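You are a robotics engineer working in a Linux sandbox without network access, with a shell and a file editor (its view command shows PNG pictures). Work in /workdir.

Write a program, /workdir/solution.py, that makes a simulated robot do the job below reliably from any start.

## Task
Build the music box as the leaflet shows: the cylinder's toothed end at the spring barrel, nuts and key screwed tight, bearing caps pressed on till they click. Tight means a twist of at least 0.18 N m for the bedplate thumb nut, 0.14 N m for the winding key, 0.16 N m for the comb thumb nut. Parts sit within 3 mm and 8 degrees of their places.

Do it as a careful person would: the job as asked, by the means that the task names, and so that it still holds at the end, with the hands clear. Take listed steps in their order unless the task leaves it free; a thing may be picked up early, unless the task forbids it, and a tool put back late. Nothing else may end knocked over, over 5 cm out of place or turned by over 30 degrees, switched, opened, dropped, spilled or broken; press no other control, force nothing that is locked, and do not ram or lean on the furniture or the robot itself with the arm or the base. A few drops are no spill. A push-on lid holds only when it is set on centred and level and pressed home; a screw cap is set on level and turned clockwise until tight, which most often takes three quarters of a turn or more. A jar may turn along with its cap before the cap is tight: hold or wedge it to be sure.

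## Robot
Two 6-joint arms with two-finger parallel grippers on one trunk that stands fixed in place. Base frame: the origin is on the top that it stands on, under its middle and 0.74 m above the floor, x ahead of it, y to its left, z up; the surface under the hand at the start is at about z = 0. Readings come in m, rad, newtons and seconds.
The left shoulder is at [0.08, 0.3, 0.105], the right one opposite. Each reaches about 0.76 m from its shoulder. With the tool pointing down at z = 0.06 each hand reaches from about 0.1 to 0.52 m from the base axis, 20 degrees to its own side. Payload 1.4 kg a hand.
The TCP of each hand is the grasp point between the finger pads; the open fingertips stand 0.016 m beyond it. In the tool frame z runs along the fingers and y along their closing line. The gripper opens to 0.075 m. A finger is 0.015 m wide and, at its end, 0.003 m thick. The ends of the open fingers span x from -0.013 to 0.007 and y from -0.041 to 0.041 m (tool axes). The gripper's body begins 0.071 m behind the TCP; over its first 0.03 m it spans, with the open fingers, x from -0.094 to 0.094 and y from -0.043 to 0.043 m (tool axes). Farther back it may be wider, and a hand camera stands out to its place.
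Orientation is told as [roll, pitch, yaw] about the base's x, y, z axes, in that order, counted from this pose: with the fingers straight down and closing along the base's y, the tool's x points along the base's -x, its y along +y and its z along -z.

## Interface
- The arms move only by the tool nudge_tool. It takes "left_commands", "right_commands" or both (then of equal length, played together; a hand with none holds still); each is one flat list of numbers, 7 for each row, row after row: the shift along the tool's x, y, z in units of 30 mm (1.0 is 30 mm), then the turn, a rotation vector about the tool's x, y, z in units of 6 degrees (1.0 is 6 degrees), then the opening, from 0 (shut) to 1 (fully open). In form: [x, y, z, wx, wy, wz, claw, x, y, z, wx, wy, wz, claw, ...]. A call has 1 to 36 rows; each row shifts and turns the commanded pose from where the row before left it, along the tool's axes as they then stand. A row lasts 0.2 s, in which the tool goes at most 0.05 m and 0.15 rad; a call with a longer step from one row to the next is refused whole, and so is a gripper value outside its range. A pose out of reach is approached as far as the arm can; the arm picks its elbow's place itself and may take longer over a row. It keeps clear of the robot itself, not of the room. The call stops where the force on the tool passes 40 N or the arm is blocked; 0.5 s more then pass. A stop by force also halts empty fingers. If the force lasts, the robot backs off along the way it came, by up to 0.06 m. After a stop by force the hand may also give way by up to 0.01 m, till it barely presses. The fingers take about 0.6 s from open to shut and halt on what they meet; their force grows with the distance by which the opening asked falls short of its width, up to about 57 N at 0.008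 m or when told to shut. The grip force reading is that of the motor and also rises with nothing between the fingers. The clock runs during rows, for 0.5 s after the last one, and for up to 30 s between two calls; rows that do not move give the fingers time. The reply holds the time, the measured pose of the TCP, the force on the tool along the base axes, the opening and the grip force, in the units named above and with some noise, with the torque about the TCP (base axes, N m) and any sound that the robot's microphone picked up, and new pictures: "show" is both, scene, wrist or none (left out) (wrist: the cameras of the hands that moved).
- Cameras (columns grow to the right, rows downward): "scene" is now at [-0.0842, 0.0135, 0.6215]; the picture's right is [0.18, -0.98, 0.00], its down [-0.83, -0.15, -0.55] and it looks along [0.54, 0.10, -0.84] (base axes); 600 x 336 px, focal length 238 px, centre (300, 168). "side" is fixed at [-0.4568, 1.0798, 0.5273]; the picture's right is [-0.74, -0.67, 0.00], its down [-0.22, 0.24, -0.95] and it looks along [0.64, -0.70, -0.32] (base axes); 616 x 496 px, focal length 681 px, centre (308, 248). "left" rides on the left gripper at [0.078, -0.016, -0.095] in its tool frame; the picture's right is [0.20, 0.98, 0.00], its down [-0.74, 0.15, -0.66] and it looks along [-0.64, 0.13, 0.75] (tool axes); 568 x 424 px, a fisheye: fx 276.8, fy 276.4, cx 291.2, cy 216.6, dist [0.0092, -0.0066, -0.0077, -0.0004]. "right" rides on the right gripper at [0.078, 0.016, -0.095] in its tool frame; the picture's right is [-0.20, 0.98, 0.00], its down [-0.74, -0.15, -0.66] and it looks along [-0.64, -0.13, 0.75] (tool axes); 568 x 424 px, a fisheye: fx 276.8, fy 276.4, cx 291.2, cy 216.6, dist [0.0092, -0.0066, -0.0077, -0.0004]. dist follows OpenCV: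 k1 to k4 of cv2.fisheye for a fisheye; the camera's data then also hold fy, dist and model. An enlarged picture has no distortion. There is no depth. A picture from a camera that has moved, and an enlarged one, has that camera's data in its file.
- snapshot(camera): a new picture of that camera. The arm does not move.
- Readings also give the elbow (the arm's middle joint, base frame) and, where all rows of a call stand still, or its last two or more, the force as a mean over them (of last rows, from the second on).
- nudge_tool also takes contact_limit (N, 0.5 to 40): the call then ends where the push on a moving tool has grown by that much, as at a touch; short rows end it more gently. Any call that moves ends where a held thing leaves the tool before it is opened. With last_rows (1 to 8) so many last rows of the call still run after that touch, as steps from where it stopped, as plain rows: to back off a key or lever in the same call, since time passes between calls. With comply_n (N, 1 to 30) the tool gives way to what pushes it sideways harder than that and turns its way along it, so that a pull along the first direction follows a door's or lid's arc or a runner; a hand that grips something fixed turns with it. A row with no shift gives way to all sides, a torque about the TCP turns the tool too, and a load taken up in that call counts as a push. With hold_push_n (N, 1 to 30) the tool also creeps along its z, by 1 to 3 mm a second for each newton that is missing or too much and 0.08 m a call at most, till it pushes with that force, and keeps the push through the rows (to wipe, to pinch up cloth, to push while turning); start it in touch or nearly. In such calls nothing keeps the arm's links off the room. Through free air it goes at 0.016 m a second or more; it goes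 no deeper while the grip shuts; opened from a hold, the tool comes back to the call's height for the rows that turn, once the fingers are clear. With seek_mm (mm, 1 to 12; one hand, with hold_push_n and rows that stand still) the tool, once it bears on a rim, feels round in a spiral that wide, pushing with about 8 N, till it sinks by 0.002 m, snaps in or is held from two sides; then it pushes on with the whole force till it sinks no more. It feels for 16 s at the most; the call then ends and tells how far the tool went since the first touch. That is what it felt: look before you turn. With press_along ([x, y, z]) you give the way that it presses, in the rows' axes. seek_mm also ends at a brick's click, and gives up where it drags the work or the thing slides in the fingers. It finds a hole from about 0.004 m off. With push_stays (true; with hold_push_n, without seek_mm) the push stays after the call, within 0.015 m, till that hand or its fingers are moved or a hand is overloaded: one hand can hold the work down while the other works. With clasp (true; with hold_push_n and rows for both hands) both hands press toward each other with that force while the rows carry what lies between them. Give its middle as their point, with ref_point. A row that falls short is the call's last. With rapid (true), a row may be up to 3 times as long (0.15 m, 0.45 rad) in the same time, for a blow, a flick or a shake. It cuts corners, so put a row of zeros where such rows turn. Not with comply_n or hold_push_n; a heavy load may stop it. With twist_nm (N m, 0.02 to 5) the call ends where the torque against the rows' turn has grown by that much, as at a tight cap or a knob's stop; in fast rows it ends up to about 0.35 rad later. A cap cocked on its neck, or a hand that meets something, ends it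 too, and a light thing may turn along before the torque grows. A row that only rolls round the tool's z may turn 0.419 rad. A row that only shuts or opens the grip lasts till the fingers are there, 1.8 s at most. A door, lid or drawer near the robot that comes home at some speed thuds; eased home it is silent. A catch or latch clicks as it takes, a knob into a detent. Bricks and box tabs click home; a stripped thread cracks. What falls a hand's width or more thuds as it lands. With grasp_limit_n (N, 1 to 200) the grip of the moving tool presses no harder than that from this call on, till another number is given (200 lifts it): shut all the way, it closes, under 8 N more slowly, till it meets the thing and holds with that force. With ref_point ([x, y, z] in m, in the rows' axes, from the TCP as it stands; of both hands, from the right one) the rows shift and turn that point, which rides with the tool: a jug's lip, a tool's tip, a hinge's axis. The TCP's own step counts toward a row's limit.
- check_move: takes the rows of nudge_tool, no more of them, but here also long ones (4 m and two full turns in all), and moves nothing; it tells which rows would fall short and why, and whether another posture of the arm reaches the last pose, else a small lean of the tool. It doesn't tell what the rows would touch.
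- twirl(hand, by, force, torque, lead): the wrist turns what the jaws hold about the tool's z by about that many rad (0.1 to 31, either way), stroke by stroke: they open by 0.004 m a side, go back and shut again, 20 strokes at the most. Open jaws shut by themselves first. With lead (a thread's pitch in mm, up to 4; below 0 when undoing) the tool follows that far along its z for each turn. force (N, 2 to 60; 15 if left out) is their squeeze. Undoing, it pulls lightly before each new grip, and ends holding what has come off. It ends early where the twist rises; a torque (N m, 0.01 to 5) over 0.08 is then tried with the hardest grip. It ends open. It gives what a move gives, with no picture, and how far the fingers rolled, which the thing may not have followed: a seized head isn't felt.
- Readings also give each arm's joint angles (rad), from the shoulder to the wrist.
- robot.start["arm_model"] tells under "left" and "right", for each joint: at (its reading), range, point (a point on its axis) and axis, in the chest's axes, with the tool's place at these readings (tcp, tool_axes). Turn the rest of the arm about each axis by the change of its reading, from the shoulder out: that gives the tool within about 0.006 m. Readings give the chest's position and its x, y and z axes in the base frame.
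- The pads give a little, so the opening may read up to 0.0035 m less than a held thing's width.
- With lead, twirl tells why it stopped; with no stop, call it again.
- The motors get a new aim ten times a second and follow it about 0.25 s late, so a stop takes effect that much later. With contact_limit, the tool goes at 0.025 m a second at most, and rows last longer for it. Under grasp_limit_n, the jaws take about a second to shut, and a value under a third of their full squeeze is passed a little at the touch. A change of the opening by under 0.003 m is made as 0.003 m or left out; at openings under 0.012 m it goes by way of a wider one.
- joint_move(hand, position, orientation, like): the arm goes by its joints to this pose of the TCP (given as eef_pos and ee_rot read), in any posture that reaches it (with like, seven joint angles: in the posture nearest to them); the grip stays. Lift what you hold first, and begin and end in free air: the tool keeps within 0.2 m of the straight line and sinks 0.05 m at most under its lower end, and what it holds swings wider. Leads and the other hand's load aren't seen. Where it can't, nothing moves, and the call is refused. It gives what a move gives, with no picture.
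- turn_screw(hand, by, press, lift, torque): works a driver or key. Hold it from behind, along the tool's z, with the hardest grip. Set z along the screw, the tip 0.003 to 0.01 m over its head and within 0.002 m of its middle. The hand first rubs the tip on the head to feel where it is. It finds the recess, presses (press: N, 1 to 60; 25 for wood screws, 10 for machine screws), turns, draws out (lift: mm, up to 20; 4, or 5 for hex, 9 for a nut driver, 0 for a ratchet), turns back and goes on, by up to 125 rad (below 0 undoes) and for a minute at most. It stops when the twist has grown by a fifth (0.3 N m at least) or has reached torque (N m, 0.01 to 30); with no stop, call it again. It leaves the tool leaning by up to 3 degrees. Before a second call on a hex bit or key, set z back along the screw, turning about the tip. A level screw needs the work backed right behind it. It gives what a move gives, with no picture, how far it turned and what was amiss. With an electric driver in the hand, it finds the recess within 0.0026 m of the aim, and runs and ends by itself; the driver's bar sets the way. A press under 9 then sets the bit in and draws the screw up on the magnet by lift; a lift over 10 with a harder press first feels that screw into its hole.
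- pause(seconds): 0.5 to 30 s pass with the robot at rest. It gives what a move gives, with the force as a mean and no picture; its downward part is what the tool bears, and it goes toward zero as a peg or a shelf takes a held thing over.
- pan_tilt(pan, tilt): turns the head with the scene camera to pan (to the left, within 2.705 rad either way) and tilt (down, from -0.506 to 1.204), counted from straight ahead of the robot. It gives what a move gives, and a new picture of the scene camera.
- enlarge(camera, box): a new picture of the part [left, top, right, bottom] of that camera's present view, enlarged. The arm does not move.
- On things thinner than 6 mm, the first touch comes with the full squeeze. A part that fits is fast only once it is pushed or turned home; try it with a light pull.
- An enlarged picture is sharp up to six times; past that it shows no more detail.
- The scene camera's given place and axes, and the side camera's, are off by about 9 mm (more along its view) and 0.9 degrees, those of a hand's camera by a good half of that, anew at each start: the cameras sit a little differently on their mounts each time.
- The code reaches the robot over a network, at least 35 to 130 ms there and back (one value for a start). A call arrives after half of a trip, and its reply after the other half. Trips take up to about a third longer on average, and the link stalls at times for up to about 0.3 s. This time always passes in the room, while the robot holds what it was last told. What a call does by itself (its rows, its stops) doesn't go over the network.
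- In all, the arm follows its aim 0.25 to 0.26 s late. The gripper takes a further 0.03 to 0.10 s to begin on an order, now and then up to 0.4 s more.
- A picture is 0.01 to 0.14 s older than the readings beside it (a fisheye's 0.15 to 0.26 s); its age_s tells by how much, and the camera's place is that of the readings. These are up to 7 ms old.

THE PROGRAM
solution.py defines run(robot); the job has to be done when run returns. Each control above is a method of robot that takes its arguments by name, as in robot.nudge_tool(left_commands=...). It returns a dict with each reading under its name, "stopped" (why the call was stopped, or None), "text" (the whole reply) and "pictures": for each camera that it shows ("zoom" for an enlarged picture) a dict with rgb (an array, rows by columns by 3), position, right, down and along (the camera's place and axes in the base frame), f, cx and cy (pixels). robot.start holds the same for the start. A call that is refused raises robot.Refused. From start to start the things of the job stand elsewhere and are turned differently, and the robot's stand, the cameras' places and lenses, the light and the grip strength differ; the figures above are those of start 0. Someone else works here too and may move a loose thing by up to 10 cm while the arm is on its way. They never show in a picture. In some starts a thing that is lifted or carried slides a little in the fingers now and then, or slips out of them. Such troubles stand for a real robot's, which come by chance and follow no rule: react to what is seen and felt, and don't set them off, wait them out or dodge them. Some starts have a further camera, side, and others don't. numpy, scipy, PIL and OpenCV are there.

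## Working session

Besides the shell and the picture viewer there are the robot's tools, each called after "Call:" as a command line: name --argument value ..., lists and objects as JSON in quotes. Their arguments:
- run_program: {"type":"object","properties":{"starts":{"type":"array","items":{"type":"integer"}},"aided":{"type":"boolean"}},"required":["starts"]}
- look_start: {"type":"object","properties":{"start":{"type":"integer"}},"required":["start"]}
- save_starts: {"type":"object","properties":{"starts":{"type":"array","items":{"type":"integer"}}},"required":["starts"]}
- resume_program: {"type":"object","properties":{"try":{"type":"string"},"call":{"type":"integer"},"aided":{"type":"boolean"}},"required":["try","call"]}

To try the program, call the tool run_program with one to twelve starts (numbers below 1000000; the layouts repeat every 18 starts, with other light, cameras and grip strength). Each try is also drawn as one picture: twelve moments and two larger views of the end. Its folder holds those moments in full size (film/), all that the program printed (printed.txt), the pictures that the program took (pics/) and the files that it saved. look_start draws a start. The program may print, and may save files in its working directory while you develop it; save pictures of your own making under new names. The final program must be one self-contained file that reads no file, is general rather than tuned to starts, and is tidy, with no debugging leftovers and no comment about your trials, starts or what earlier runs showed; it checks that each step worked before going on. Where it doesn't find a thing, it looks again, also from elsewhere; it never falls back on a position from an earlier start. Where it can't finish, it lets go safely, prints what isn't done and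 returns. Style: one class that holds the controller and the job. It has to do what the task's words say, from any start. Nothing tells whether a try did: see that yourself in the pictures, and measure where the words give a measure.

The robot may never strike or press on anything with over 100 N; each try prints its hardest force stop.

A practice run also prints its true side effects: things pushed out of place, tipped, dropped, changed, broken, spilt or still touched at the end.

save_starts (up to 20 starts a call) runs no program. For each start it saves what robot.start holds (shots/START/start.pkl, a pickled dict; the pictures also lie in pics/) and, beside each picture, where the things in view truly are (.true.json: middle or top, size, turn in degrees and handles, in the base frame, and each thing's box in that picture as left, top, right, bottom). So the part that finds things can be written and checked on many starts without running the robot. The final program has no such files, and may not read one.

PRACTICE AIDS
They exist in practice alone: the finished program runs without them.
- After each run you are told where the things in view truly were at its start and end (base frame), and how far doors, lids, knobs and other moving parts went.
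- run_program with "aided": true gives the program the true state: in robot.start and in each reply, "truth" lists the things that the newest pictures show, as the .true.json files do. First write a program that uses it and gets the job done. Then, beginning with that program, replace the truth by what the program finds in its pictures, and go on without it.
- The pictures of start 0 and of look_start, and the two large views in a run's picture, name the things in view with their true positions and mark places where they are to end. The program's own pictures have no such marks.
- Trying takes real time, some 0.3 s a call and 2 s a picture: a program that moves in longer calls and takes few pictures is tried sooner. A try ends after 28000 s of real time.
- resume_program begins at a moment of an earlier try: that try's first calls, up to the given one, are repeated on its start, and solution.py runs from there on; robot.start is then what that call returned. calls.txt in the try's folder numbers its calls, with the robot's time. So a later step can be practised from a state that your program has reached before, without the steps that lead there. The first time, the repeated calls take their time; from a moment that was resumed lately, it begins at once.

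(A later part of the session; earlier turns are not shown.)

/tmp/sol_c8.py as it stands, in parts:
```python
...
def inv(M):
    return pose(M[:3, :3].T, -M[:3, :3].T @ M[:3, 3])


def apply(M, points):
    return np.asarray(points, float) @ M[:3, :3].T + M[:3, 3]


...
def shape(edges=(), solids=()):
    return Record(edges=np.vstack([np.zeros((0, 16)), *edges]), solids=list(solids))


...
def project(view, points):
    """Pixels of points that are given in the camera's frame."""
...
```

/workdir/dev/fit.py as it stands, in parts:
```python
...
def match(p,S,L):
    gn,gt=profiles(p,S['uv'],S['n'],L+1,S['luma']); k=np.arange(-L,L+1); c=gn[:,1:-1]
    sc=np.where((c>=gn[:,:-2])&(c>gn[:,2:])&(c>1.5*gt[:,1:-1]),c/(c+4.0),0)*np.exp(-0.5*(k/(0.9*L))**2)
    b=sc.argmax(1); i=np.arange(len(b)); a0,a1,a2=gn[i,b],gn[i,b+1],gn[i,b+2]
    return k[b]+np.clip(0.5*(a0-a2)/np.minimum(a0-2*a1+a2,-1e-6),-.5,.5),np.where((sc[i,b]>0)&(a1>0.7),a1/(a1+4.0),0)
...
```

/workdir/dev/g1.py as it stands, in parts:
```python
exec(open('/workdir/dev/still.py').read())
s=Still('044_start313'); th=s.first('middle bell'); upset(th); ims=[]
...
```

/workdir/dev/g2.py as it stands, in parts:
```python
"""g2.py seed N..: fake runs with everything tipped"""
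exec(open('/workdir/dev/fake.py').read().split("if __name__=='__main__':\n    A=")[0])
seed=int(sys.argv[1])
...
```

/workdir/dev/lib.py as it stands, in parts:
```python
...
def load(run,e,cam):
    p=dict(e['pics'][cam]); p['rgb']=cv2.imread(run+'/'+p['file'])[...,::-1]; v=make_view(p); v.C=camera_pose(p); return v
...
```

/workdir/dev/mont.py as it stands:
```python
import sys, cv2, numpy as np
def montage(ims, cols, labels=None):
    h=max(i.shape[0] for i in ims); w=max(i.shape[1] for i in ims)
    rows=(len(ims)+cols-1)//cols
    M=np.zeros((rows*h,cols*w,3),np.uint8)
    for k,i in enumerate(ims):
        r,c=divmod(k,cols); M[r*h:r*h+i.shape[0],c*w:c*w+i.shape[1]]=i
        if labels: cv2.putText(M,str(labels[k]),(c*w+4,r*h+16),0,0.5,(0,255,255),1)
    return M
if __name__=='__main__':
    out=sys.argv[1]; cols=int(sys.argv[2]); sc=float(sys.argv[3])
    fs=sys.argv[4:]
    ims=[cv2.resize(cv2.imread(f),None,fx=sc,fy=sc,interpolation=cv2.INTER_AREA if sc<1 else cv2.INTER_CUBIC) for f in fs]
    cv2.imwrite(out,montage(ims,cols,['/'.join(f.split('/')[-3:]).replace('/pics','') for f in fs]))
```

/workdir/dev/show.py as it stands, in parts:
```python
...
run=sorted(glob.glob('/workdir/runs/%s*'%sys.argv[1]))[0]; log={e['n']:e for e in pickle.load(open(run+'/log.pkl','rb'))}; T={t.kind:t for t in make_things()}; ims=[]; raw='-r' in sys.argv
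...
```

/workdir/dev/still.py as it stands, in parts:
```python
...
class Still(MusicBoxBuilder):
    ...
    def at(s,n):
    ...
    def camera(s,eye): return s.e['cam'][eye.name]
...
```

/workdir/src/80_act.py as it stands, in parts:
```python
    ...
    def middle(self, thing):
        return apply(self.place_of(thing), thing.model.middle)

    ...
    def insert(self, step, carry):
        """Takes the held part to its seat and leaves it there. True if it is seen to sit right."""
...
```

```bash
cd /workdir
cat dev/brief.py; python3 -W ignore dev/brief.py 045 2>&1 | grep -E "^045|DROP|STUCK|LEFT" | cut -c1-230
```

```text
"""brief.py RUNPREFIX : one line per run with the notable events"""
import sys,glob,re
for r in sorted(glob.glob('/workdir/runs/%s*'%sys.argv[1])):
    try: L=open(r+'/trace.txt').read().split('\n')
    except OSError: continue
    out=[]; t0=0; ev=[]; name='survey'
    for l in L:
        m=re.match(r'\[(\d+)\] CHECKPOINT (?:before )?(.*) clock ([\d.]+)',l)
        if m:
            t=float(m[3])
            if ev or t-t0>200: out.append('%s %.0fs: %s'%(name,t-t0,' '.join(ev[:12])+(' ..%d'%len(ev) if len(ev)>12 else '')))
            name,t0,ev='%s@%s'%(m[2],m[1]),t,[]; continue
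        n=re.match(r'\[(\d+)\]',l); n=n[1] if n else ''
        for pat,w in (('MISS (\w)\w+ ([\w ]+)#\d+ share ([\d.]+)',r'miss:\2:\3'),('\] FAILED.*\(\'(\w+)\', \d+\)\]',r'FAIL:\1'),('lower False','catch'),('sits (False|None)',r'sits\1'),('line_up False','nolineup'),
                      ('INSPECT (\w+)',r'insp\1'),('SCREW False','SCREWFALSE'),('heard: (?!snap)(.*)',r'HEARD:\1'),('left the tool','LEFT'),('TEXT stopped(?!.*(twist|torque|left the tool))','STOP'),('out of reach','reach'),('GONE \w+ ([\w ]+)',r'gone:\1'),('CRASH','CRASH'),('set down','relay'),('\] DROP','DROP'),('STUCK','STUCK'),(r'FOUND (\w)\w+ [\w ]+#\d+ ([\d.]+) .* ([\d.]+) *\] up .* (-?[\d.]+) *\]',r'found:\1\2,z\3,up\4')):
            m=re.search(pat,l)
            if m and not (name=='survey' and w[:4] in ('miss','gone','foun')): ev.append(m.expand(w).replace(' ','_')+'@'+n)
    print(r.split('/')[-1],'%.0fs'%t0,name if not name.startswith('end') else ''); [print('   ',o) for o in out]
045_start397 1747s 
    2 bedplate nut@118 156s: DROP@135 FAIL:insert@137 found:r0.68,z4.28,up-1.@165 relay@180 relay@203
    5 cap@316 106s: relay@329 DROP@331 found:s0.79,z0.74,up1.@339 relay@353
    6 comb@389 248s: DROP@404 FAIL:insert@406 found:r0.35,z4.,up1.@429 miss:comb:0.55@431 FAIL:take@457 found:s0.35,z3.73,up0.98@475 miss:comb:0.27@477 FAIL:take@496 found:r0.36,z3.81,up0.99@559 miss:comb:0.31@561 FAIL:take@598 fo
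    7 comb nut@720 86s: DROP@732 FAIL:insert@734 found:r0.37,z4.11,up1.@758 found:s0.38,z3.88,up0.63@772 miss:comb_nut:0.38@779 found:l0.52,z3.72,up0.45@789 FAIL:take@789 HEARD:pop@802 FAIL:take@802 STUCK@802
    8 comb nut@802 0s: STUCK@802
    9 governor@802 325s: DROP@816 FAIL:insert@818 found:r0.48,z1.1,up0.@825 relay@839 relay@861 miss:bedplate:0.16@883 miss:bedplate:0.15@890 catch@895 miss:bedplate:0.15@898 miss:bedplate:0.14@905 miss:bedplate:0.16@912 catch@916
    10 barrel@1077 72s: DROP@1091 HEARD:thud@1092 FAIL:insert@1093 found:l0.82,z1.2,up1.@1101
    11 fan@1128 66s: DROP@1139 FAIL:insert@1141 found:r0.52,z0.7,up1.@1149
    12 key@1189 134s: relay@1203 DROP@1205 found:s0.50,z0.69,up-0.@1213 relay@1227 miss:key:0.27@1241 found:r0.41,z1.37,up1.@1244 FAIL:take@1244
    13 large bell@1276 191s: DROP@1292 FAIL:insert@1294 found:s0.51,z4.93,up-0.99@1338 miss:large_bell:0.37@1355 miss:large_bell:0.39@1355 miss:large_bell:0.50@1355 miss:large_bell:0.37@1357 miss:large_bell:0.35@1357 miss:large_be
    15 small bell@1440 47s: DROP@1452 FAIL:insert@1454 found:r0.42,z4.57,up-0.64@1480 STUCK@1480
045_start399 2120s 
    2 bedplate nut@185 221s: DROP@197 FAIL:insert@199 found:l0.83,z0.9,up-1.@214 relay@229 found:l0.48,z1.09,up0.63@245 FAIL:take@245 found:r0.69,z1.31,up-0.@249 FAIL:take@249 found:l0.42,z0.91,up-1.@253 FAIL:take@253 found:r0.70,
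    3 cylinder@322 138s: DROP@336 FAIL:insert@338 found:s0.35,z1.84,up1.@375 miss:cylinder:0.11@378 FAIL:take@379 found:s0.40,z4.78,up1.@403 relay@416
    4 cap@449 59s: DROP@462 FAIL:insert@464 found:l0.86,z0.76,up1.@474
    5 cap@500 208s: found:l0.80,z0.7,up-1.@505 FAIL:take@505 relay@519 DROP@521 found:s0.86,z0.7,up-1.@538 found:l0.81,z0.75,up1.@540 FAIL:take@540 found:l0.80,z0.7,up-1.@542 FAIL:take@542 relay@556 miss:cap:0.57@567 found:l0.71,z
    6 comb@634 68s: DROP@646 FAIL:insert@648 found:l0.84,z0.6,up1.@656
    7 comb nut@685 118s: DROP@697 HEARD:thud@698 FAIL:insert@699 found:l0.72,z0.9,up-1.@708 relay@723
    8 comb nut@764 332s: relay@783 DROP@785 found:s0.65,z0.9,up-1.@802 relay@819 found:l0.41,z1.04,up0.54@834 FAIL:take@834 found:r0.46,z1.16,up-0.@838 FAIL:take@838 found:l0.51,z0.9,up-1.@842 FAIL:take@842 found:r0.76,z1.17,up0.@
    9 governor@956 127s: DROP@969 FAIL:insert@971 found:l0.59,z1.09,up0.@980 relay@996 relay@1019
    13 large bell@1191 155s: DROP@1204 FAIL:insert@1206 found:s0.51,z4.12,up1.@1254 miss:large_bell:0.17@1257 FAIL:take@1278 found:s0.61,z1.3,up1.@1293 found:s0.55,z1.3,up1.@1293 relay@1311
    14 middle bell@1347 220s: found:s0.35,z4.13,up1.@1631 miss:middle_bell:0.38@1635 FAIL:take@1654 found:s0.59,z1.3,up1.@1670 STUCK@1678
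    15 small bell@1678 75s: DROP@1693 FAIL:insert@1695 found:l0.67,z1.3,up1.@1704
045_start401 1337s 
    1 bedplate nut@128 59s: DROP@140 FAIL:insert@142 found:l0.73,z0.9,up1.@148
    2 bedplate nut@180 31s: DROP@193 FAIL:insert@195 found:l0.35,z4.04,up-0.04@212 STUCK@212
    3 cylinder@212 69s: LEFT@223 found:s0.57,z1.84,up1.@229
    6 comb@314 400s: relay@329 DROP@331 found:s0.54,z0.61,up1.@337 miss:comb:0.66@340 found:l0.49,z0.61,up1.@345 FAIL:take@345 miss:comb:0.51@347 found:l0.52,z0.6,up1.@353 FAIL:take@353 miss:comb:0.49@355 FAIL:take@383 found:s0.52
    7 comb nut@640 56s: DROP@652 FAIL:insert@654 found:l0.50,z1.16,up-0.@661
    10 barrel@793 67s: DROP@808 HEARD:thud@809 FAIL:insert@810 found:l0.82,z1.2,up1.@813
    11 fan@847 76s: DROP@861 FAIL:insert@863 found:l0.60,z0.7,up1.@868 miss:fan:0.04@874 found:l0.59,z0.7,up1.@876 FAIL:take@876
    12 key@913 109s: relay@927 DROP@929 found:l0.54,z0.68,up-0.@967 relay@982
    13 large bell@1018 54s: DROP@1031 FAIL:insert@1033 found:l0.60,z1.3,up1.@1037
    14 middle bell@1063 57s: DROP@1077 HEARD:thud@1078 FAIL:insert@1079 found:l0.54,z1.3,up1.@1084
045_start402 2170s 
    2 bedplate nut@166 145s: miss:bedplate_nut:0.03@170 found:l0.77,z0.9,up1.@176 FAIL:take@176 DROP@187 HEARD:thud@188 FAIL:insert@189 found:l0.52,z0.9,up-1.@198 relay@214 relay@236
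    3 cylinder@285 255s: relay@300 DROP@302 found:s0.40,z1.84,up1.@341 miss:cylinder:0.31@344 FAIL:take@355 found:s0.37,z1.84,up1.@362 miss:cylinder:0.45@364 FAIL:take@381 found:s0.37,z1.84,up1.@388 miss:cylinder:0.19@390 FAIL:tak
    4 cap@616 92s: DROP@631 FAIL:insert@633 found:l0.76,z0.74,up1.@643 found:l0.83,z0.7,up-1.@645 FAIL:take@645 miss:cap:0.00@647 FAIL:take@649 found:l0.82,z0.74,up1.@665
    6 comb@950 195s: DROP@962 FAIL:insert@964 found:l0.39,z3.24,up0.98@1063 miss:comb:0.27@1065 FAIL:take@1084 STUCK@1281
    8 comb nut@1330 409s: LEFT@1344 FAIL:insert@1346 found:r0.63,z0.9,up-1.@1357 relay@1383 LEFT@1384 found:s0.81,z1.16,up0.@1397 relay@1430 found:l0.63,z1.16,up-0.@1443 FAIL:take@1443 found:r0.78,z1.04,up0.54@1447 FAIL:take@1447 
    10 barrel@1711 66s: DROP@1723 HEARD:thud@1724 FAIL:insert@1725 found:l0.74,z1.2,up1.@1738
    11 fan@1769 65s: DROP@1781 FAIL:insert@1783 found:l0.60,z0.7,up1.@1789
    14 middle bell@1929 135s: LEFT@1938 found:s0.74,z1.3,up1.@1950 LEFT@1961 found:s0.74,z1.3,up1.@1973 DROP@1990 FAIL:insert@1992 found:s0.57,z1.3,up1.@2022
045_start404 1274s 
    1 bedplate nut@139 71s: DROP@151 HEARD:thud@152 FAIL:insert@153 found:l0.62,z0.9,up-1.@165
    2 bedplate nut@193 72s: relay@209 DROP@211 HEARD:thud@212 found:s0.61,z1.31,up0.@219 found:l0.60,z0.9,up1.@221 FAIL:take@221
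    3 cylinder@244 56s: DROP@256 FAIL:insert@258 found:l0.69,z1.84,up1.@272
    5 cap@323 77s: DROP@335 FAIL:insert@337 found:l0.81,z0.74,up1.@342 found:l0.81,z0.7,up-1.@344 FAIL:take@344 found:l0.74,z0.75,up1.@346 FAIL:take@346
    6 comb@376 71s: relay@390 DROP@392 found:s0.74,z0.61,up1.@400
    8 comb nut@448 153s: DROP@462 FAIL:insert@464 found:s0.71,z0.9,up-1.@485 relay@500 relay@525
    10 barrel@636 72s: DROP@652 FAIL:insert@654 found:l0.76,z1.2,up1.@659
    11 fan@686 64s: DROP@697 FAIL:insert@699 found:l0.61,z0.7,up1.@706
    12 key@731 135s: relay@744 DROP@746 HEARD:thud@747 found:s0.56,z0.7,up0.@754 relay@768 relay@793 miss:key:0.26@804 found:l0.49,z1.37,up1.@807 FAIL:take@807
    14 middle bell@868 73s: DROP@880 HEARD:thud@881 FAIL:insert@882 found:l0.36,z4.,up1.@892
045_start405 2202s 
    1 bedplate nut@146 89s: DROP@160 FAIL:insert@162 found:l0.37,z1.09,up0.63@176 miss:bedplate_nut:0.10@180 found:l0.77,z0.91,up1.@195 FAIL:take@195
    2 bedplate nut@219 159s: reach@222 FAIL:take@224 miss:bedplate_nut:0.13@227 FAIL:take@232 found:s0.68,z0.9,up-1.@238 relay@253 DROP@255 found:s0.74,z1.31,up0.@263 relay@277 miss:bedplate_nut:0.28@279
    3 cylinder@317 103s: DROP@331 HEARD:thud@332 FAIL:insert@333 found:s0.50,z4.44,up1.@366 miss:cylinder:0.28@385
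    5 cap@469 128s: DROP@482 HEARD:thud@483 FAIL:insert@484 found:l0.92,z0.7,up-1.@503 found:l0.83,z0.74,up1.@505 FAIL:take@505 relay@519
    6 comb@561 69s: DROP@576 FAIL:insert@578 found:r0.62,z0.6,up1.@594
    7 comb nut@621 94s: DROP@636 HEARD:thud@637 FAIL:insert@638 found:r0.58,z0.9,up1.@648 found:r0.66,z0.9,up-1.@650 FAIL:take@650
    8 comb nut@679 269s: LEFT@693 found:s0.63,z0.9,up-1.@701 relay@716 DROP@718 HEARD:thud@719 found:s0.66,z0.9,up-1.@726 relay@744 relay@769 found:r0.65,z1.15,up-0.@781 FAIL:take@781 found:l0.80,z1.04,up0.54@785 FAIL:take@785 ..1
    9 governor@834 216s: DROP@851 FAIL:insert@853 found:r0.44,z1.1,up0.@861 miss:governor:0.45@884 miss:governor:0.50@884 miss:governor:0.40@891 miss:governor:0.38@891 HEARD:pop@892 miss:governor:0.18@898 miss:governor:0.64@898 mi
    10 barrel@982 81s: DROP@997 HEARD:thud@998 FAIL:insert@999 found:l0.78,z2.2,up-0.@1009
    11 fan@1041 62s: DROP@1054 FAIL:insert@1056 found:r0.54,z0.7,up1.@1064
    12 key@1093 85s: relay@1106 DROP@1108 miss:base:0.36@1113 found:s0.55,z1.37,up1.@1116
    13 large bell@1151 108s: DROP@1164 FAIL:insert@1166 found:r0.40,z1.3,up1.@1169 catch@1200
    14 middle bell@1222 292s: DROP@1237 FAIL:insert@1239 found:r0.47,z4.22,up-1.@1251 FAIL:take@1265 miss:middle_bell:0.27@1270 FAIL:take@1287 miss:base:0.37@1290 found:s0.58,z1.3,up1.@1293 miss:base:0.33@1308 found:s0.39,z4.18,up
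    15 small bell@1425 137s: DROP@1439 HEARD:thud@1440 FAIL:insert@1441 found:r0.41,z1.2,up-0.47@1453 relay@1469
045_start406 462s 
    0 bedplate@71 364s: DROP@85 FAIL:insert@87 gone:bedplate_nut@91 found:s0.51,z2.59,up1.@91 found:s0.70,z0.9,up1.@97 miss:bedplate:0.33@99 found:l0.36,z2.61,up1.@99 FAIL:take@99 miss:bedplate:0.40@101 found:l0.36,z2.6,up1.@101 F
045_start407 513s 
    0 bedplate@103 418s: DROP@117 HEARD:thud@118 FAIL:insert@119 found:s0.50,z2.59,up1.@123 miss:bedplate:0.14@125 found:l0.37,z2.6,up1.@125 FAIL:take@125 miss:bedplate:0.37@127 FAIL:take@127 found:s0.52,z2.59,up1.@130 miss:bedpla
045_start411 1392s 
    0 bedplate@118 88s: DROP@133 FAIL:insert@135 found:s0.43,z5.54,up1.@139
    7 comb nut@372 123s: DROP@388 HEARD:thud@389 FAIL:insert@390 found:l0.60,z1.04,up0.54@399 relay@415
    8 comb nut@455 16s: miss:comb_nut:0.02@460 FAIL:take@467 found:s0.50,z1.04,up0.54@474 STUCK@474
    9 governor@474 135s: DROP@490 FAIL:insert@492 found:l0.52,z1.1,up0.@501 relay@514 relay@538
    11 fan@601 76s: miss:fan:0.60@612 miss:fan:0.61@612 miss:fan:0.61@612 relay@614 DROP@616 found:s0.75,z0.7,up1.@625
    12 key@655 113s: relay@669 DROP@671 found:l0.55,z0.69,up-0.@711 relay@726
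    13 large bell@766 162s: DROP@777 FAIL:insert@779 found:s0.35,z1.38,up-0.66@808 relay@822 relay@846
    14 middle bell@891 63s: DROP@904 HEARD:thud@905 FAIL:insert@906 found:l0.47,z4.08,up1.@922
    15 small bell@952 210s: DROP@965 HEARD:thud@966 FAIL:insert@967 STUCK@1283
045_start413 151s 
    0 bedplate@98 39s: DROP@112 HEARD:thud@113 FAIL:insert@114 found:s0.37,z5.36,up0.98@118 STUCK@118
```

```bash
cd /workdir && python3 - <<'E'
import glob,pickle,re,numpy as np
for r in sorted(glob.glob('runs/04[1-5]*')):
    try: L=pickle.load(open(r+'/log.pkl','rb'))
    except Exception: continue
    for i,e in enumerate(L):
        if 'left the tool' in e['text']:
            h='left' if '(left hand)' in e['text'] else 'right'; p=[x for x in L[:i] if 'left_eef_pos' in x][-1]
            print(r[5:],e['n'],e['tag'],re.search(r'row (\d+)',e['text'])[1],'of',e['rows'],'from',(p['tool'][h][:3,3]*100).round(),'at',(e['tool'][h][:3,3]*100).round(),'w %.1f'%(p[h+'_grip_width']*1e3),'t %.0f'%e['clock'])
E
```

```text
041_start200 703 barrel 5 of 24 from [36. 69.  4.] at [35. 69.  9.] w 42.2 t 1052
041_start200 954 key 6 of 28 from [13. 47.  4.] at [15. 48.  7.] w 40.6 t 1298
042_start216 209 bedplate nut 7 of 36 from [33. 28.  4.] at [33. 28. 11.] w 24.3 t 156
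042_start217 621 governor 16 of 19 from [ 41. -50.   4.] at [ 40. -21.   7.] w 21.3 t 1051
042_start219 552 comb nut 5 of 25 from [30. -5.  4.] at [29. -4. 12.] w 21.4 t 730
042_start220 994 middle bell 6 of 24 from [20. 14.  5.] at [21. 14. 17.] w 12.7 t 1543
044_start313 541 comb nut 6 of 25 from [ 47. -40.   4.] at [ 47. -30.   8.] w 21.5 t 922
044_start313 893 middle bell 6 of 16 from [ 44. -24.   5.] at [ 47. -15.  13.] w 12.5 t 1458
045_start401 223 cylinder 8 of 8 from [50.  4.  3.] at [50.  4.  6.] w 28.9 t 247
045_start402 1344 comb nut 7 of 22 from [ 50. -17.   4.] at [49. -2.  9.] w 21.6 t 1289
045_start402 1384 comb nut 31 of 33 from [ 50. -12.   4.] at [ 24. -16.   3.] w 21.8 t 1326
045_start402 1938 middle bell 7 of 7 from [17.  0.  3.] at [17.  1.  5.] w 12.8 t 1996
045_start402 1961 middle bell 7 of 7 from [18.  1.  4.] at [18.  1.  5.] w 12.8 t 2021
045_start405 693 comb nut 7 of 7 from [ 46. -20.   2.] at [ 46. -20.   3.] w 21.7 t 974
```

```bash
cd /workdir && python3 - <<'E'
import cv2,sys
sys.path.insert(0,'dev')
from mont import montage
import glob
print(sorted(glob.glob('runs/045_start406/film/*'))[-3:])
E
for r in 406 407 413; do awk '/DROP/{f=1} f' runs/045_start$r/trace.txt | cut -c1-170 | head -14; echo; done
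```

```text
['runs/045_start406/film/09_327s.png', 'runs/045_start406/film/10_401s.png', 'runs/045_start406/film/11_462s.png']
[85] DROP bedplate#1 [43.71 19.35 11.45]
[87] FAILED [('advance', 2006), ('insert', 1804)]
[87] ADVANCE bedplate clock 125
[88]     try bedplate#1 [44. 14.  1.] [0. 0. 1.] table q 0.21 share 0.31
[88]     try bedplate#1 [42.  8.  4.] [0. 0. 1.] wood q 0.23 share 0.35
[91]   see s base#0 0.79 n535 s1.4 [-0.3  0.9  1.  -2.6 -0.8  0.4]
[91] GONE scene bedplate nut#8
[91]     try bedplate#1 [44. 22.  1.] [0. 0. 1.] table q 0.51 share 0.61
[91]     try bedplate#1 [41.  8.  4.] [0. 0. 1.] wood q 0.23 share 0.42
[91]   see s bedplate#1 0.61 n348 s1.5 [ -0.2  -0.1   0.3 -24.  -34.2   0. ]
[91] FOUND scene bedplate#1 0.51 [44.74 19.22  2.59] up [0. 0. 1.]
[97]   see s bedplate nut#8 0.86 n83 s0.2 [ 0.1  0.1 -0.2 -3.2  4.2  0. ]
[97] FOUND scene bedplate nut#8 0.70 [30.35 31.44  0.9 ] up [-0. -0.  1.]
[97] plan bedplate#1 [45. 19.  3.] 0.0s left lean 30 -> [ 0.32 -0.07  0.03];

[117] DROP bedplate#1 [47.89 38.32 17.07]
[118] TEXT heard: thud
[119] FAILED [('advance', 2006), ('insert', 1804)]
[119] ADVANCE bedplate clock 123
[120]     try bedplate#1 [48. 38.  1.] [0. 0. 1.] table q 0.31 share 0.43
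[120]     try bedplate#1 [46. 30.  4.] [0. 0. 1.] wood q 0.23 share 0.31
[123]   see s base#0 0.78 n536 s1.4 [-0.3  0.9  0.8 -0.3 -1.1  0.8]
[123]     try bedplate#1 [48. 43.  1.] [0. 0. 1.] table q 0.50 share 0.64
[123]     try bedplate#1 [46. 30.  4.] [0. 0. 1.] wood q 0.38 share 0.51
[123]   see s bedplate#1 0.64 n304 s2.5 [ -0.2  -0.1   0.2 -62.  -42.8  -0. ]
[123] FOUND scene bedplate#1 0.50 [49.17 39.62  2.59] up [0. 0. 1.]
[123] plan bedplate#1 [49. 40.  3.] 0.0s left lean 10 -> [0.38 0.18 0.03];
[125]   MISS left bedplate#1 share 0.14 n 246
[125]     try bedplate#1 [48. 38.  1.] [0. 0. 1.] table q 0.37 share 0.46

[112] DROP bedplate#1 [45.39 47.88 22.92]
[113] TEXT heard: thud
[114] FAILED [('advance', 2006), ('insert', 1804)]
[114] ADVANCE bedplate clock 142
[115]     try bedplate#1 [44. 57.  1.] [0. 0. 1.] table q 0.25 share 0.32
[115]     try bedplate#1 [42. 46.  1.] [0. 0. 1.] table q 0.25 share 0.32
[118]   see s base#0 0.88 n522 s0.6 [ 0.5  0.3  0.2  0.4 -1.1 -0. ]
[118]     try bedplate#1 [44. 58.  1.] [0. 0. 1.] table q 0.24 share 0.38
[118]     try bedplate#1 [39. 40.  4.] [0. 0. 1.] wood q 0.37 share 0.48
[118]   see s bedplate#1 0.48 n272 s3.3 [ -3.1  -2.5   3.5 -16.1 221.1  -0. ]
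[118] FOUND scene bedplate#1 0.37 [43.6  47.48  5.36] up [-0.03  0.22  0.98]
[118] plan bedplate#1 [44. 47.  5.] 0.2s
[118] STUCK no hand can bring the bedplate to its place
[118] CHECKPOINT end clock 151.3 real 304
```

```bash
cd /workdir && S=520 C=3 python3 -W ignore dev/show.py 045_start406 87 90 99 && cp dev/m1.png /tmp/a.png && S=520 C=3 python3 -W ignore dev/show.py 045_start407 119 122 125 && cp dev/m1.png /tmp/b.png && S=520 C=3 python3 -W ignore dev/show.py 045_start413 113 117 118 && python3 - <<'E'
import cv2,numpy as np
a=[cv2.imread(f) for f in ('/tmp/a.png','/tmp/b.png','/workdir/dev/m1.png')]
w=max(x.shape[1] for x in a); cv2.imwrite('/workdir/dev/m1.png',np.vstack([np.pad(x,((0,0),(0,w-x.shape[1]),(0,0))) for x in a]))
E
```

```text
(no output)
```

View /workdir/dev/m1.png

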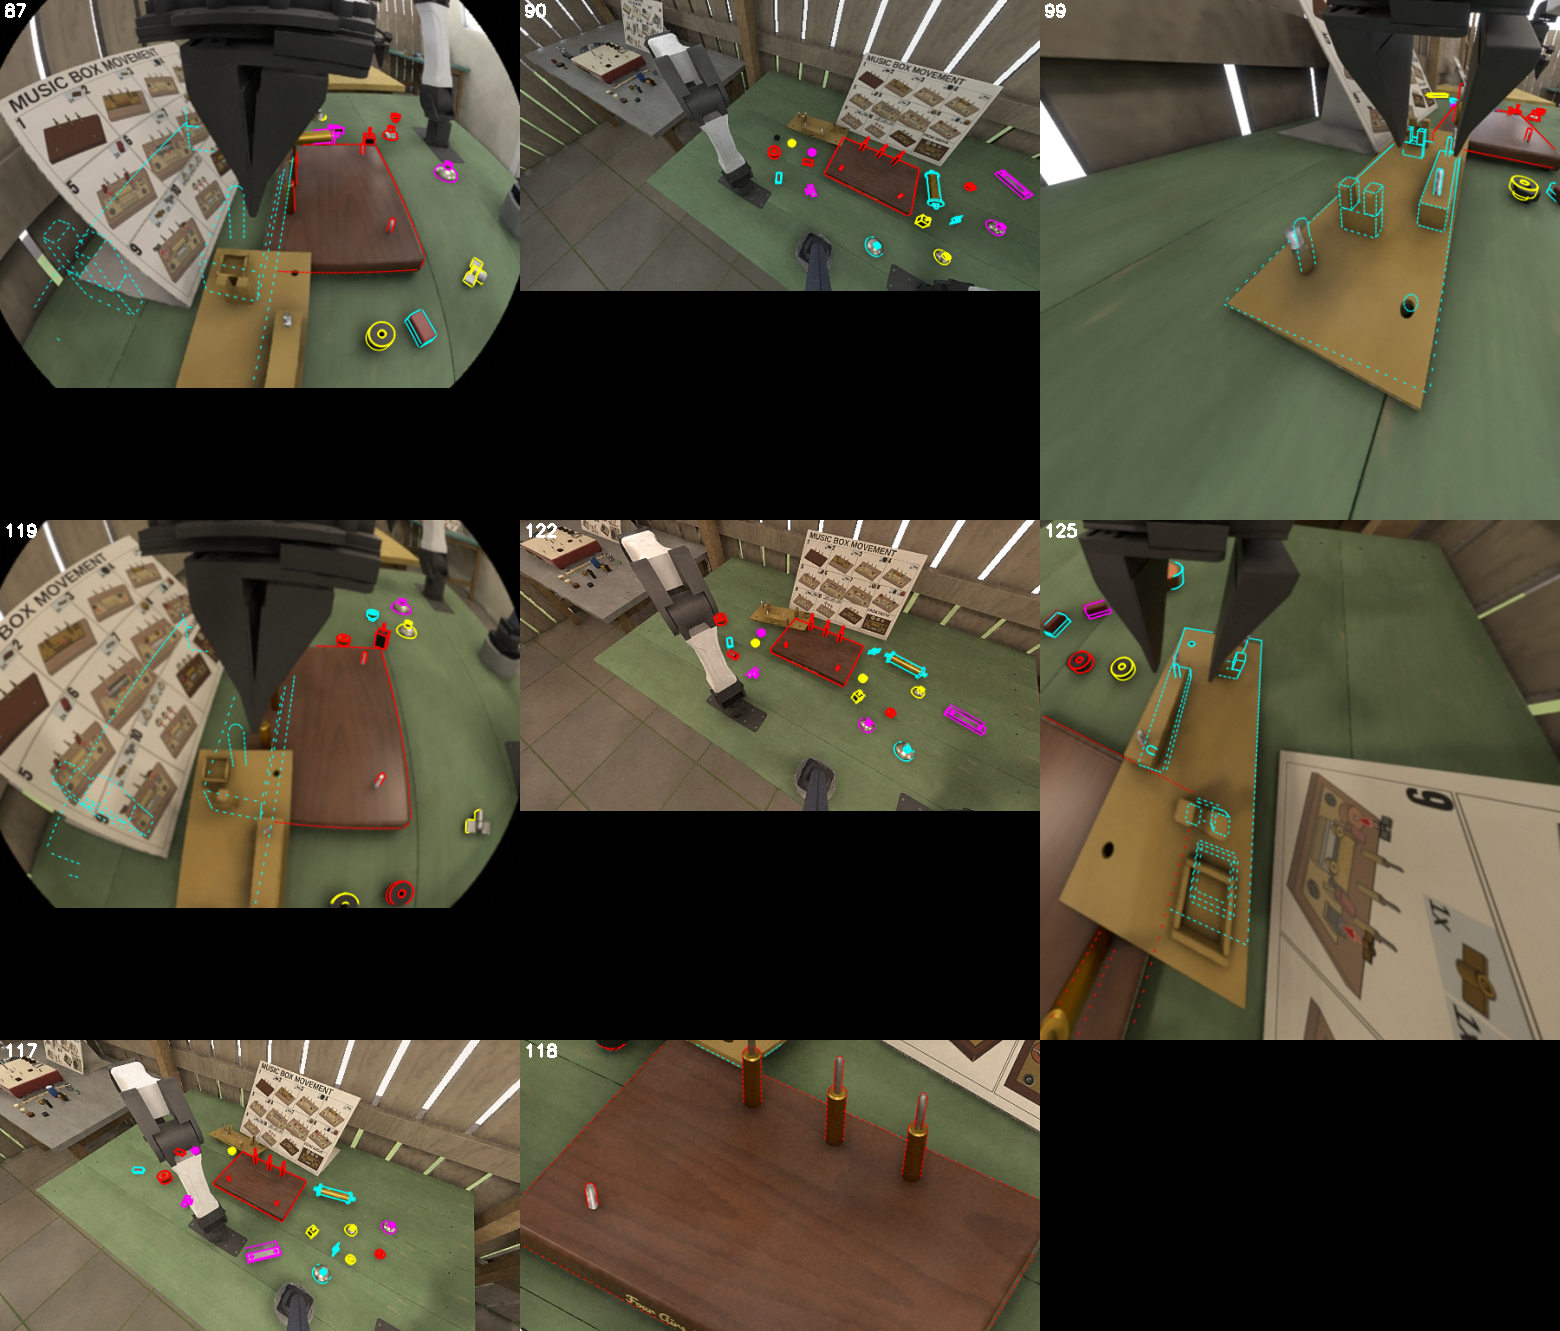

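```bash
cd /workdir && t(){ awk -v a=$2 -v b=$3 '{n=substr($1,2)+0} n>=a && n<=b' runs/045_start$1/trace.txt | grep -v " try " | cut -c1-${4:-190}; }; t 397 789 802; echo; t 405 861 905 | grep -v "base#0"
```

```text
[789]   see l comb nut#9 0.87 n46 s2.5 [  0.3  -1.   -0.8   1.7 138.7  -0. ]
[789] FOUND left comb nut#9 0.52 [ 42.16 -18.76   3.72] up [0.23 0.86 0.45]
[789] FAILED [('take', 2147), ('take', 1652)]
[789] took False 0.0393 [-9.   4.7 -3.2]
[789] ADVANCE comb nut clock 844
[789] plan comb nut#9 [ 42. -19.   4.] 5.0s right lean 48 -> [ 0.34 -0.08  0.07];
[794]   see r comb nut#9 0.59 n35 s1.9 [-4.4 -1.8 -0.9 -0.6 13.3 -0.8]
[796]   settle 2 calls 6.0 [  5.  -18.1  12.8]
[800]   settle 3 calls 20.3 [ -5.8 -23.3  21.9]
[802] TEXT heard: pop
[802] FAILED [('take', 2147), ('take', 1661)]
[802] took False 0.0391 [5.2 1.5 1.3]
[802] ADVANCE comb nut clock 873
[802] plan comb nut#9 [ 42. -19.   4.] 4.5s
[802] STUCK no hand can bring the comb nut to its place
[802] CHECKPOINT before 8 comb nut clock 873.2 real 1772
[802] ADVANCE comb nut clock 873
[802] plan comb nut#9 [ 42. -19.   4.] 5.0s
[802] STUCK no hand can bring the comb nut to its place
[802] CHECKPOINT before 9 governor clock 873.2 real 1777
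[802] ADVANCE governor clock 873
[802] plan governor#4 [ 40. -51.   2.] 0.1s right lean 10 -> [ 0.41 -0.22  0.03];

[861]   see r governor#4 0.77 n88 s1.1 [ 0.1 -0.  -0.1 -2.3 -9.3 -0. ]
[861] FOUND right governor#4 0.44 [ 45.01 -21.9    1.1 ] up [0. 1. 0.]
[861] plan governor#4 [ 45. -22.   1.] 0.8s right lean 38 -> [ 0.4  -0.12  0.03];
[864]   see r governor#4 0.70 n183 s0.8 [-0.3  1.  -0.3  3.5 -3.3 -8.3]
[867]   see r governor#4 0.62 n152 s1.4 [  0.8  -0.3   0.7   5.5  -6.5 -11.4]
[868]   settle 1 calls 0.2 [0.2 0.6 0.9]
[870]   settle 1 calls 0.4 [-0.  -0.4 -0.7]
[874]   see r governor#4 0.50 n84 s0.3 [-0.  -0.1  0.4 -1.2  0.8 -0.9]
[874] took True 0.0211 [ 0.1  0.4 -3.8]
[877]   see r bedplate#1 0.93 n99 s0.7 [ 0.1  0.1  0.1 -0.5 -0.   1.3]
[877]   see r governor#4 0.50 n84 s2.5 [  0.    0.6   0.4 -11.8   0.5   1.3]
[882]   settle 5 calls 3.0 [0.7 1.2 2.8]
[884]   see r bedplate#1 0.94 n95 s0.5 [ 0.1  0.   0.  -0.3 -0.1  0.9]
[884]   MISS right governor#4 share 0.45 n 42
[884]   MISS right governor#4 share 0.50 n 42
[884]   see r governor#4 0.51 n84 s3.5 [   0.9  -25.3  -11.6 -147.    -2.8   -1.1]
[889]   settle 5 calls 21.2 [  1.3 -10.5  -8.5]
[891]   see r bedplate#1 0.72 n89 s1.0 [ 0.2 -0.   0.2 -0.3  0.   1.8]
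[891]   MISS right governor#4 share 0.40 n 40
[891]   MISS right governor#4 share 0.38 n 42
[891]   see r governor#4 0.59 n76 s2.3 [-0.2 -8.8 14.4 -8.5  2.6 11.7]
[892] TEXT heard: pop
[896]   settle 5 calls 20.3 [  3.  -12.2   3.9]
[898]   see r bedplate#1 0.55 n85 s1.9 [ 0.4 -0.  -0.1  0.3 -0.7  1.7]
[898]   MISS right governor#4 share 0.18 n 39
[898]   MISS right governor#4 share 0.64 n 39
[898]   see r governor#4 0.55 n76 s1.5 [ -0.3  -9.    3.  -67.    4.1  15.4]
[903]   settle 5 calls 23.2 [  4.3 -14.4   4.6]
[905]   see r bedplate#1 0.41 n87 s1.7 [-1.4  0.6 -0.8 -0.5  1.3  4.9]
[905]   MISS right governor#4 share 0.21 n 38
[905]   MISS right governor#4 share 0.61 n 36
[905]   see r governor#4 0.62 n78 s1.7 [ 0.5 10.3 -7.3 44.7  1.7 -0.3]
```

```bash
cd /workdir && cat > dev/two.py <<'E'
"""two.py RUN:n,n RUN:n .. [-r] : show.py over several runs, one grid"""
import sys,os,subprocess,cv2,numpy as np,glob,pickle
from mont import montage
ims=[]; S=os.environ.get('S','400')
for a in sys.argv[1:]:
    if ':' not in a: continue
    r,ns=a.split(':'); r=r if '_' in r else os.path.basename(sorted(glob.glob('/workdir/runs/*_start%s'%r))[-1])
    log={e['n']:e for e in pickle.load(open('/workdir/runs/%s/log.pkl'%r,'rb'))}
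    ns=[str(max(j for j in log if j<=int(n) and log[j]['pics'])) for n in ns.split(',')]
    subprocess.run(['python3','-W','ignore','/workdir/dev/show.py',r,*ns]+['-r']*('-r' in sys.argv),env=dict(os.environ,S=S,C='1'))
    im=cv2.imread('/workdir/dev/m1.png'); ims+=np.split(im,len(ns))
cv2.imwrite('/workdir/dev/m1.png',montage(ims,int(os.environ.get('C',4))))
E
python3 dev/two.py 397:790,792,800,802 405:882,884,891,898
```

```text
(no output)
```

View /workdir/dev/m1.png

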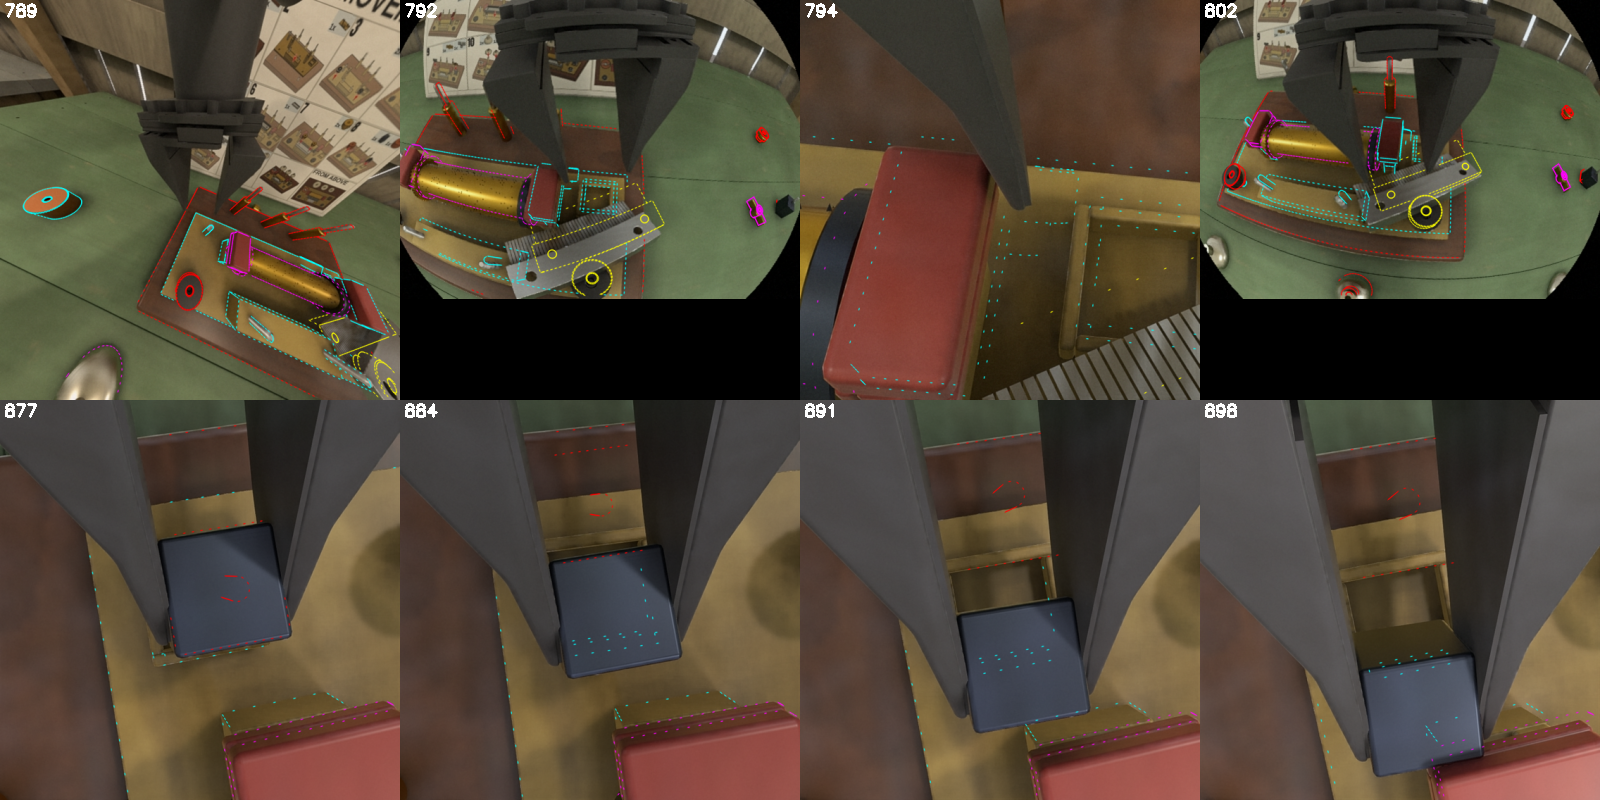

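```bash
cd /workdir && cat > dev/g3.py <<'E'
"""g3.py: list of the close looks at fallen things (lies_otherwise) -> /tmp/close.pkl; g3.py KIND: raw crops"""
exec(open('/workdir/dev/still.py').read())
import re
def cases(prefix='045'):
    out=[]
    for d in sorted(glob.glob('/workdir/runs/%s*'%prefix)):
        log={e['n']:e for e in pickle.load(open(d+'/log.pkl','rb'))}; seen=set()
        for l in open(d+'/trace.txt'):
            m=re.match(r'\[(\d+)\] +try ([\w ]+)#(\d+)',l)
            if m and (m[1],m[3]) not in seen:
                n=int(m[1]); e=log[n]; seen.add((m[1],m[3])); name=(m[2],int(m[3])); p=log.get(n-1)
                if e['name']=='enlarge' and e['kw']['camera']!='scene' and p['name']!='enlarge' and p['things'].get(name,('',))[0]=='loose': out.append((os.path.basename(d),n,name))
    return out
if __name__=='__main__':
    C=cases(); pickle.dump(C,open('/tmp/close.pkl','wb')); ims=[]; S={}
    for r,n,name in C:
        if name[0] not in sys.argv[1:]: continue
        s=S.get(r) or S.setdefault(r,Still(r)); eye,v=s.at(n); th=s.things[name[1]]; c=project(v,apply(inv(s.camera(eye)),s.middle(th)))
        w=int(2.6*th.model.radius*v.focus[0]/apply(inv(s.camera(eye)),s.middle(th))[2]); im=cv2.resize(cv2.getRectSubPix(np.ascontiguousarray(v.rgb[...,::-1]),(w,w),tuple(map(float,c))),(130,130),interpolation=cv2.INTER_AREA)
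        im=np.ascontiguousarray(np.uint8(255*(im[::-1,::-1]/255)**0.7)); cv2.putText(im,'%s:%d'%(r[-3:],n),(2,11),0,0.4,(255,255,255),1); cv2.putText(im,'%.1f'%th.M[2,2],(2,126),0,0.4,(0,255,255),1); ims.append(im)
    print(len(ims)); cv2.imwrite('/workdir/dev/m1.png',montage(ims,12))
E
python3 -W ignore dev/g3.py "bedplate nut" "comb nut"
```

```text
118
```

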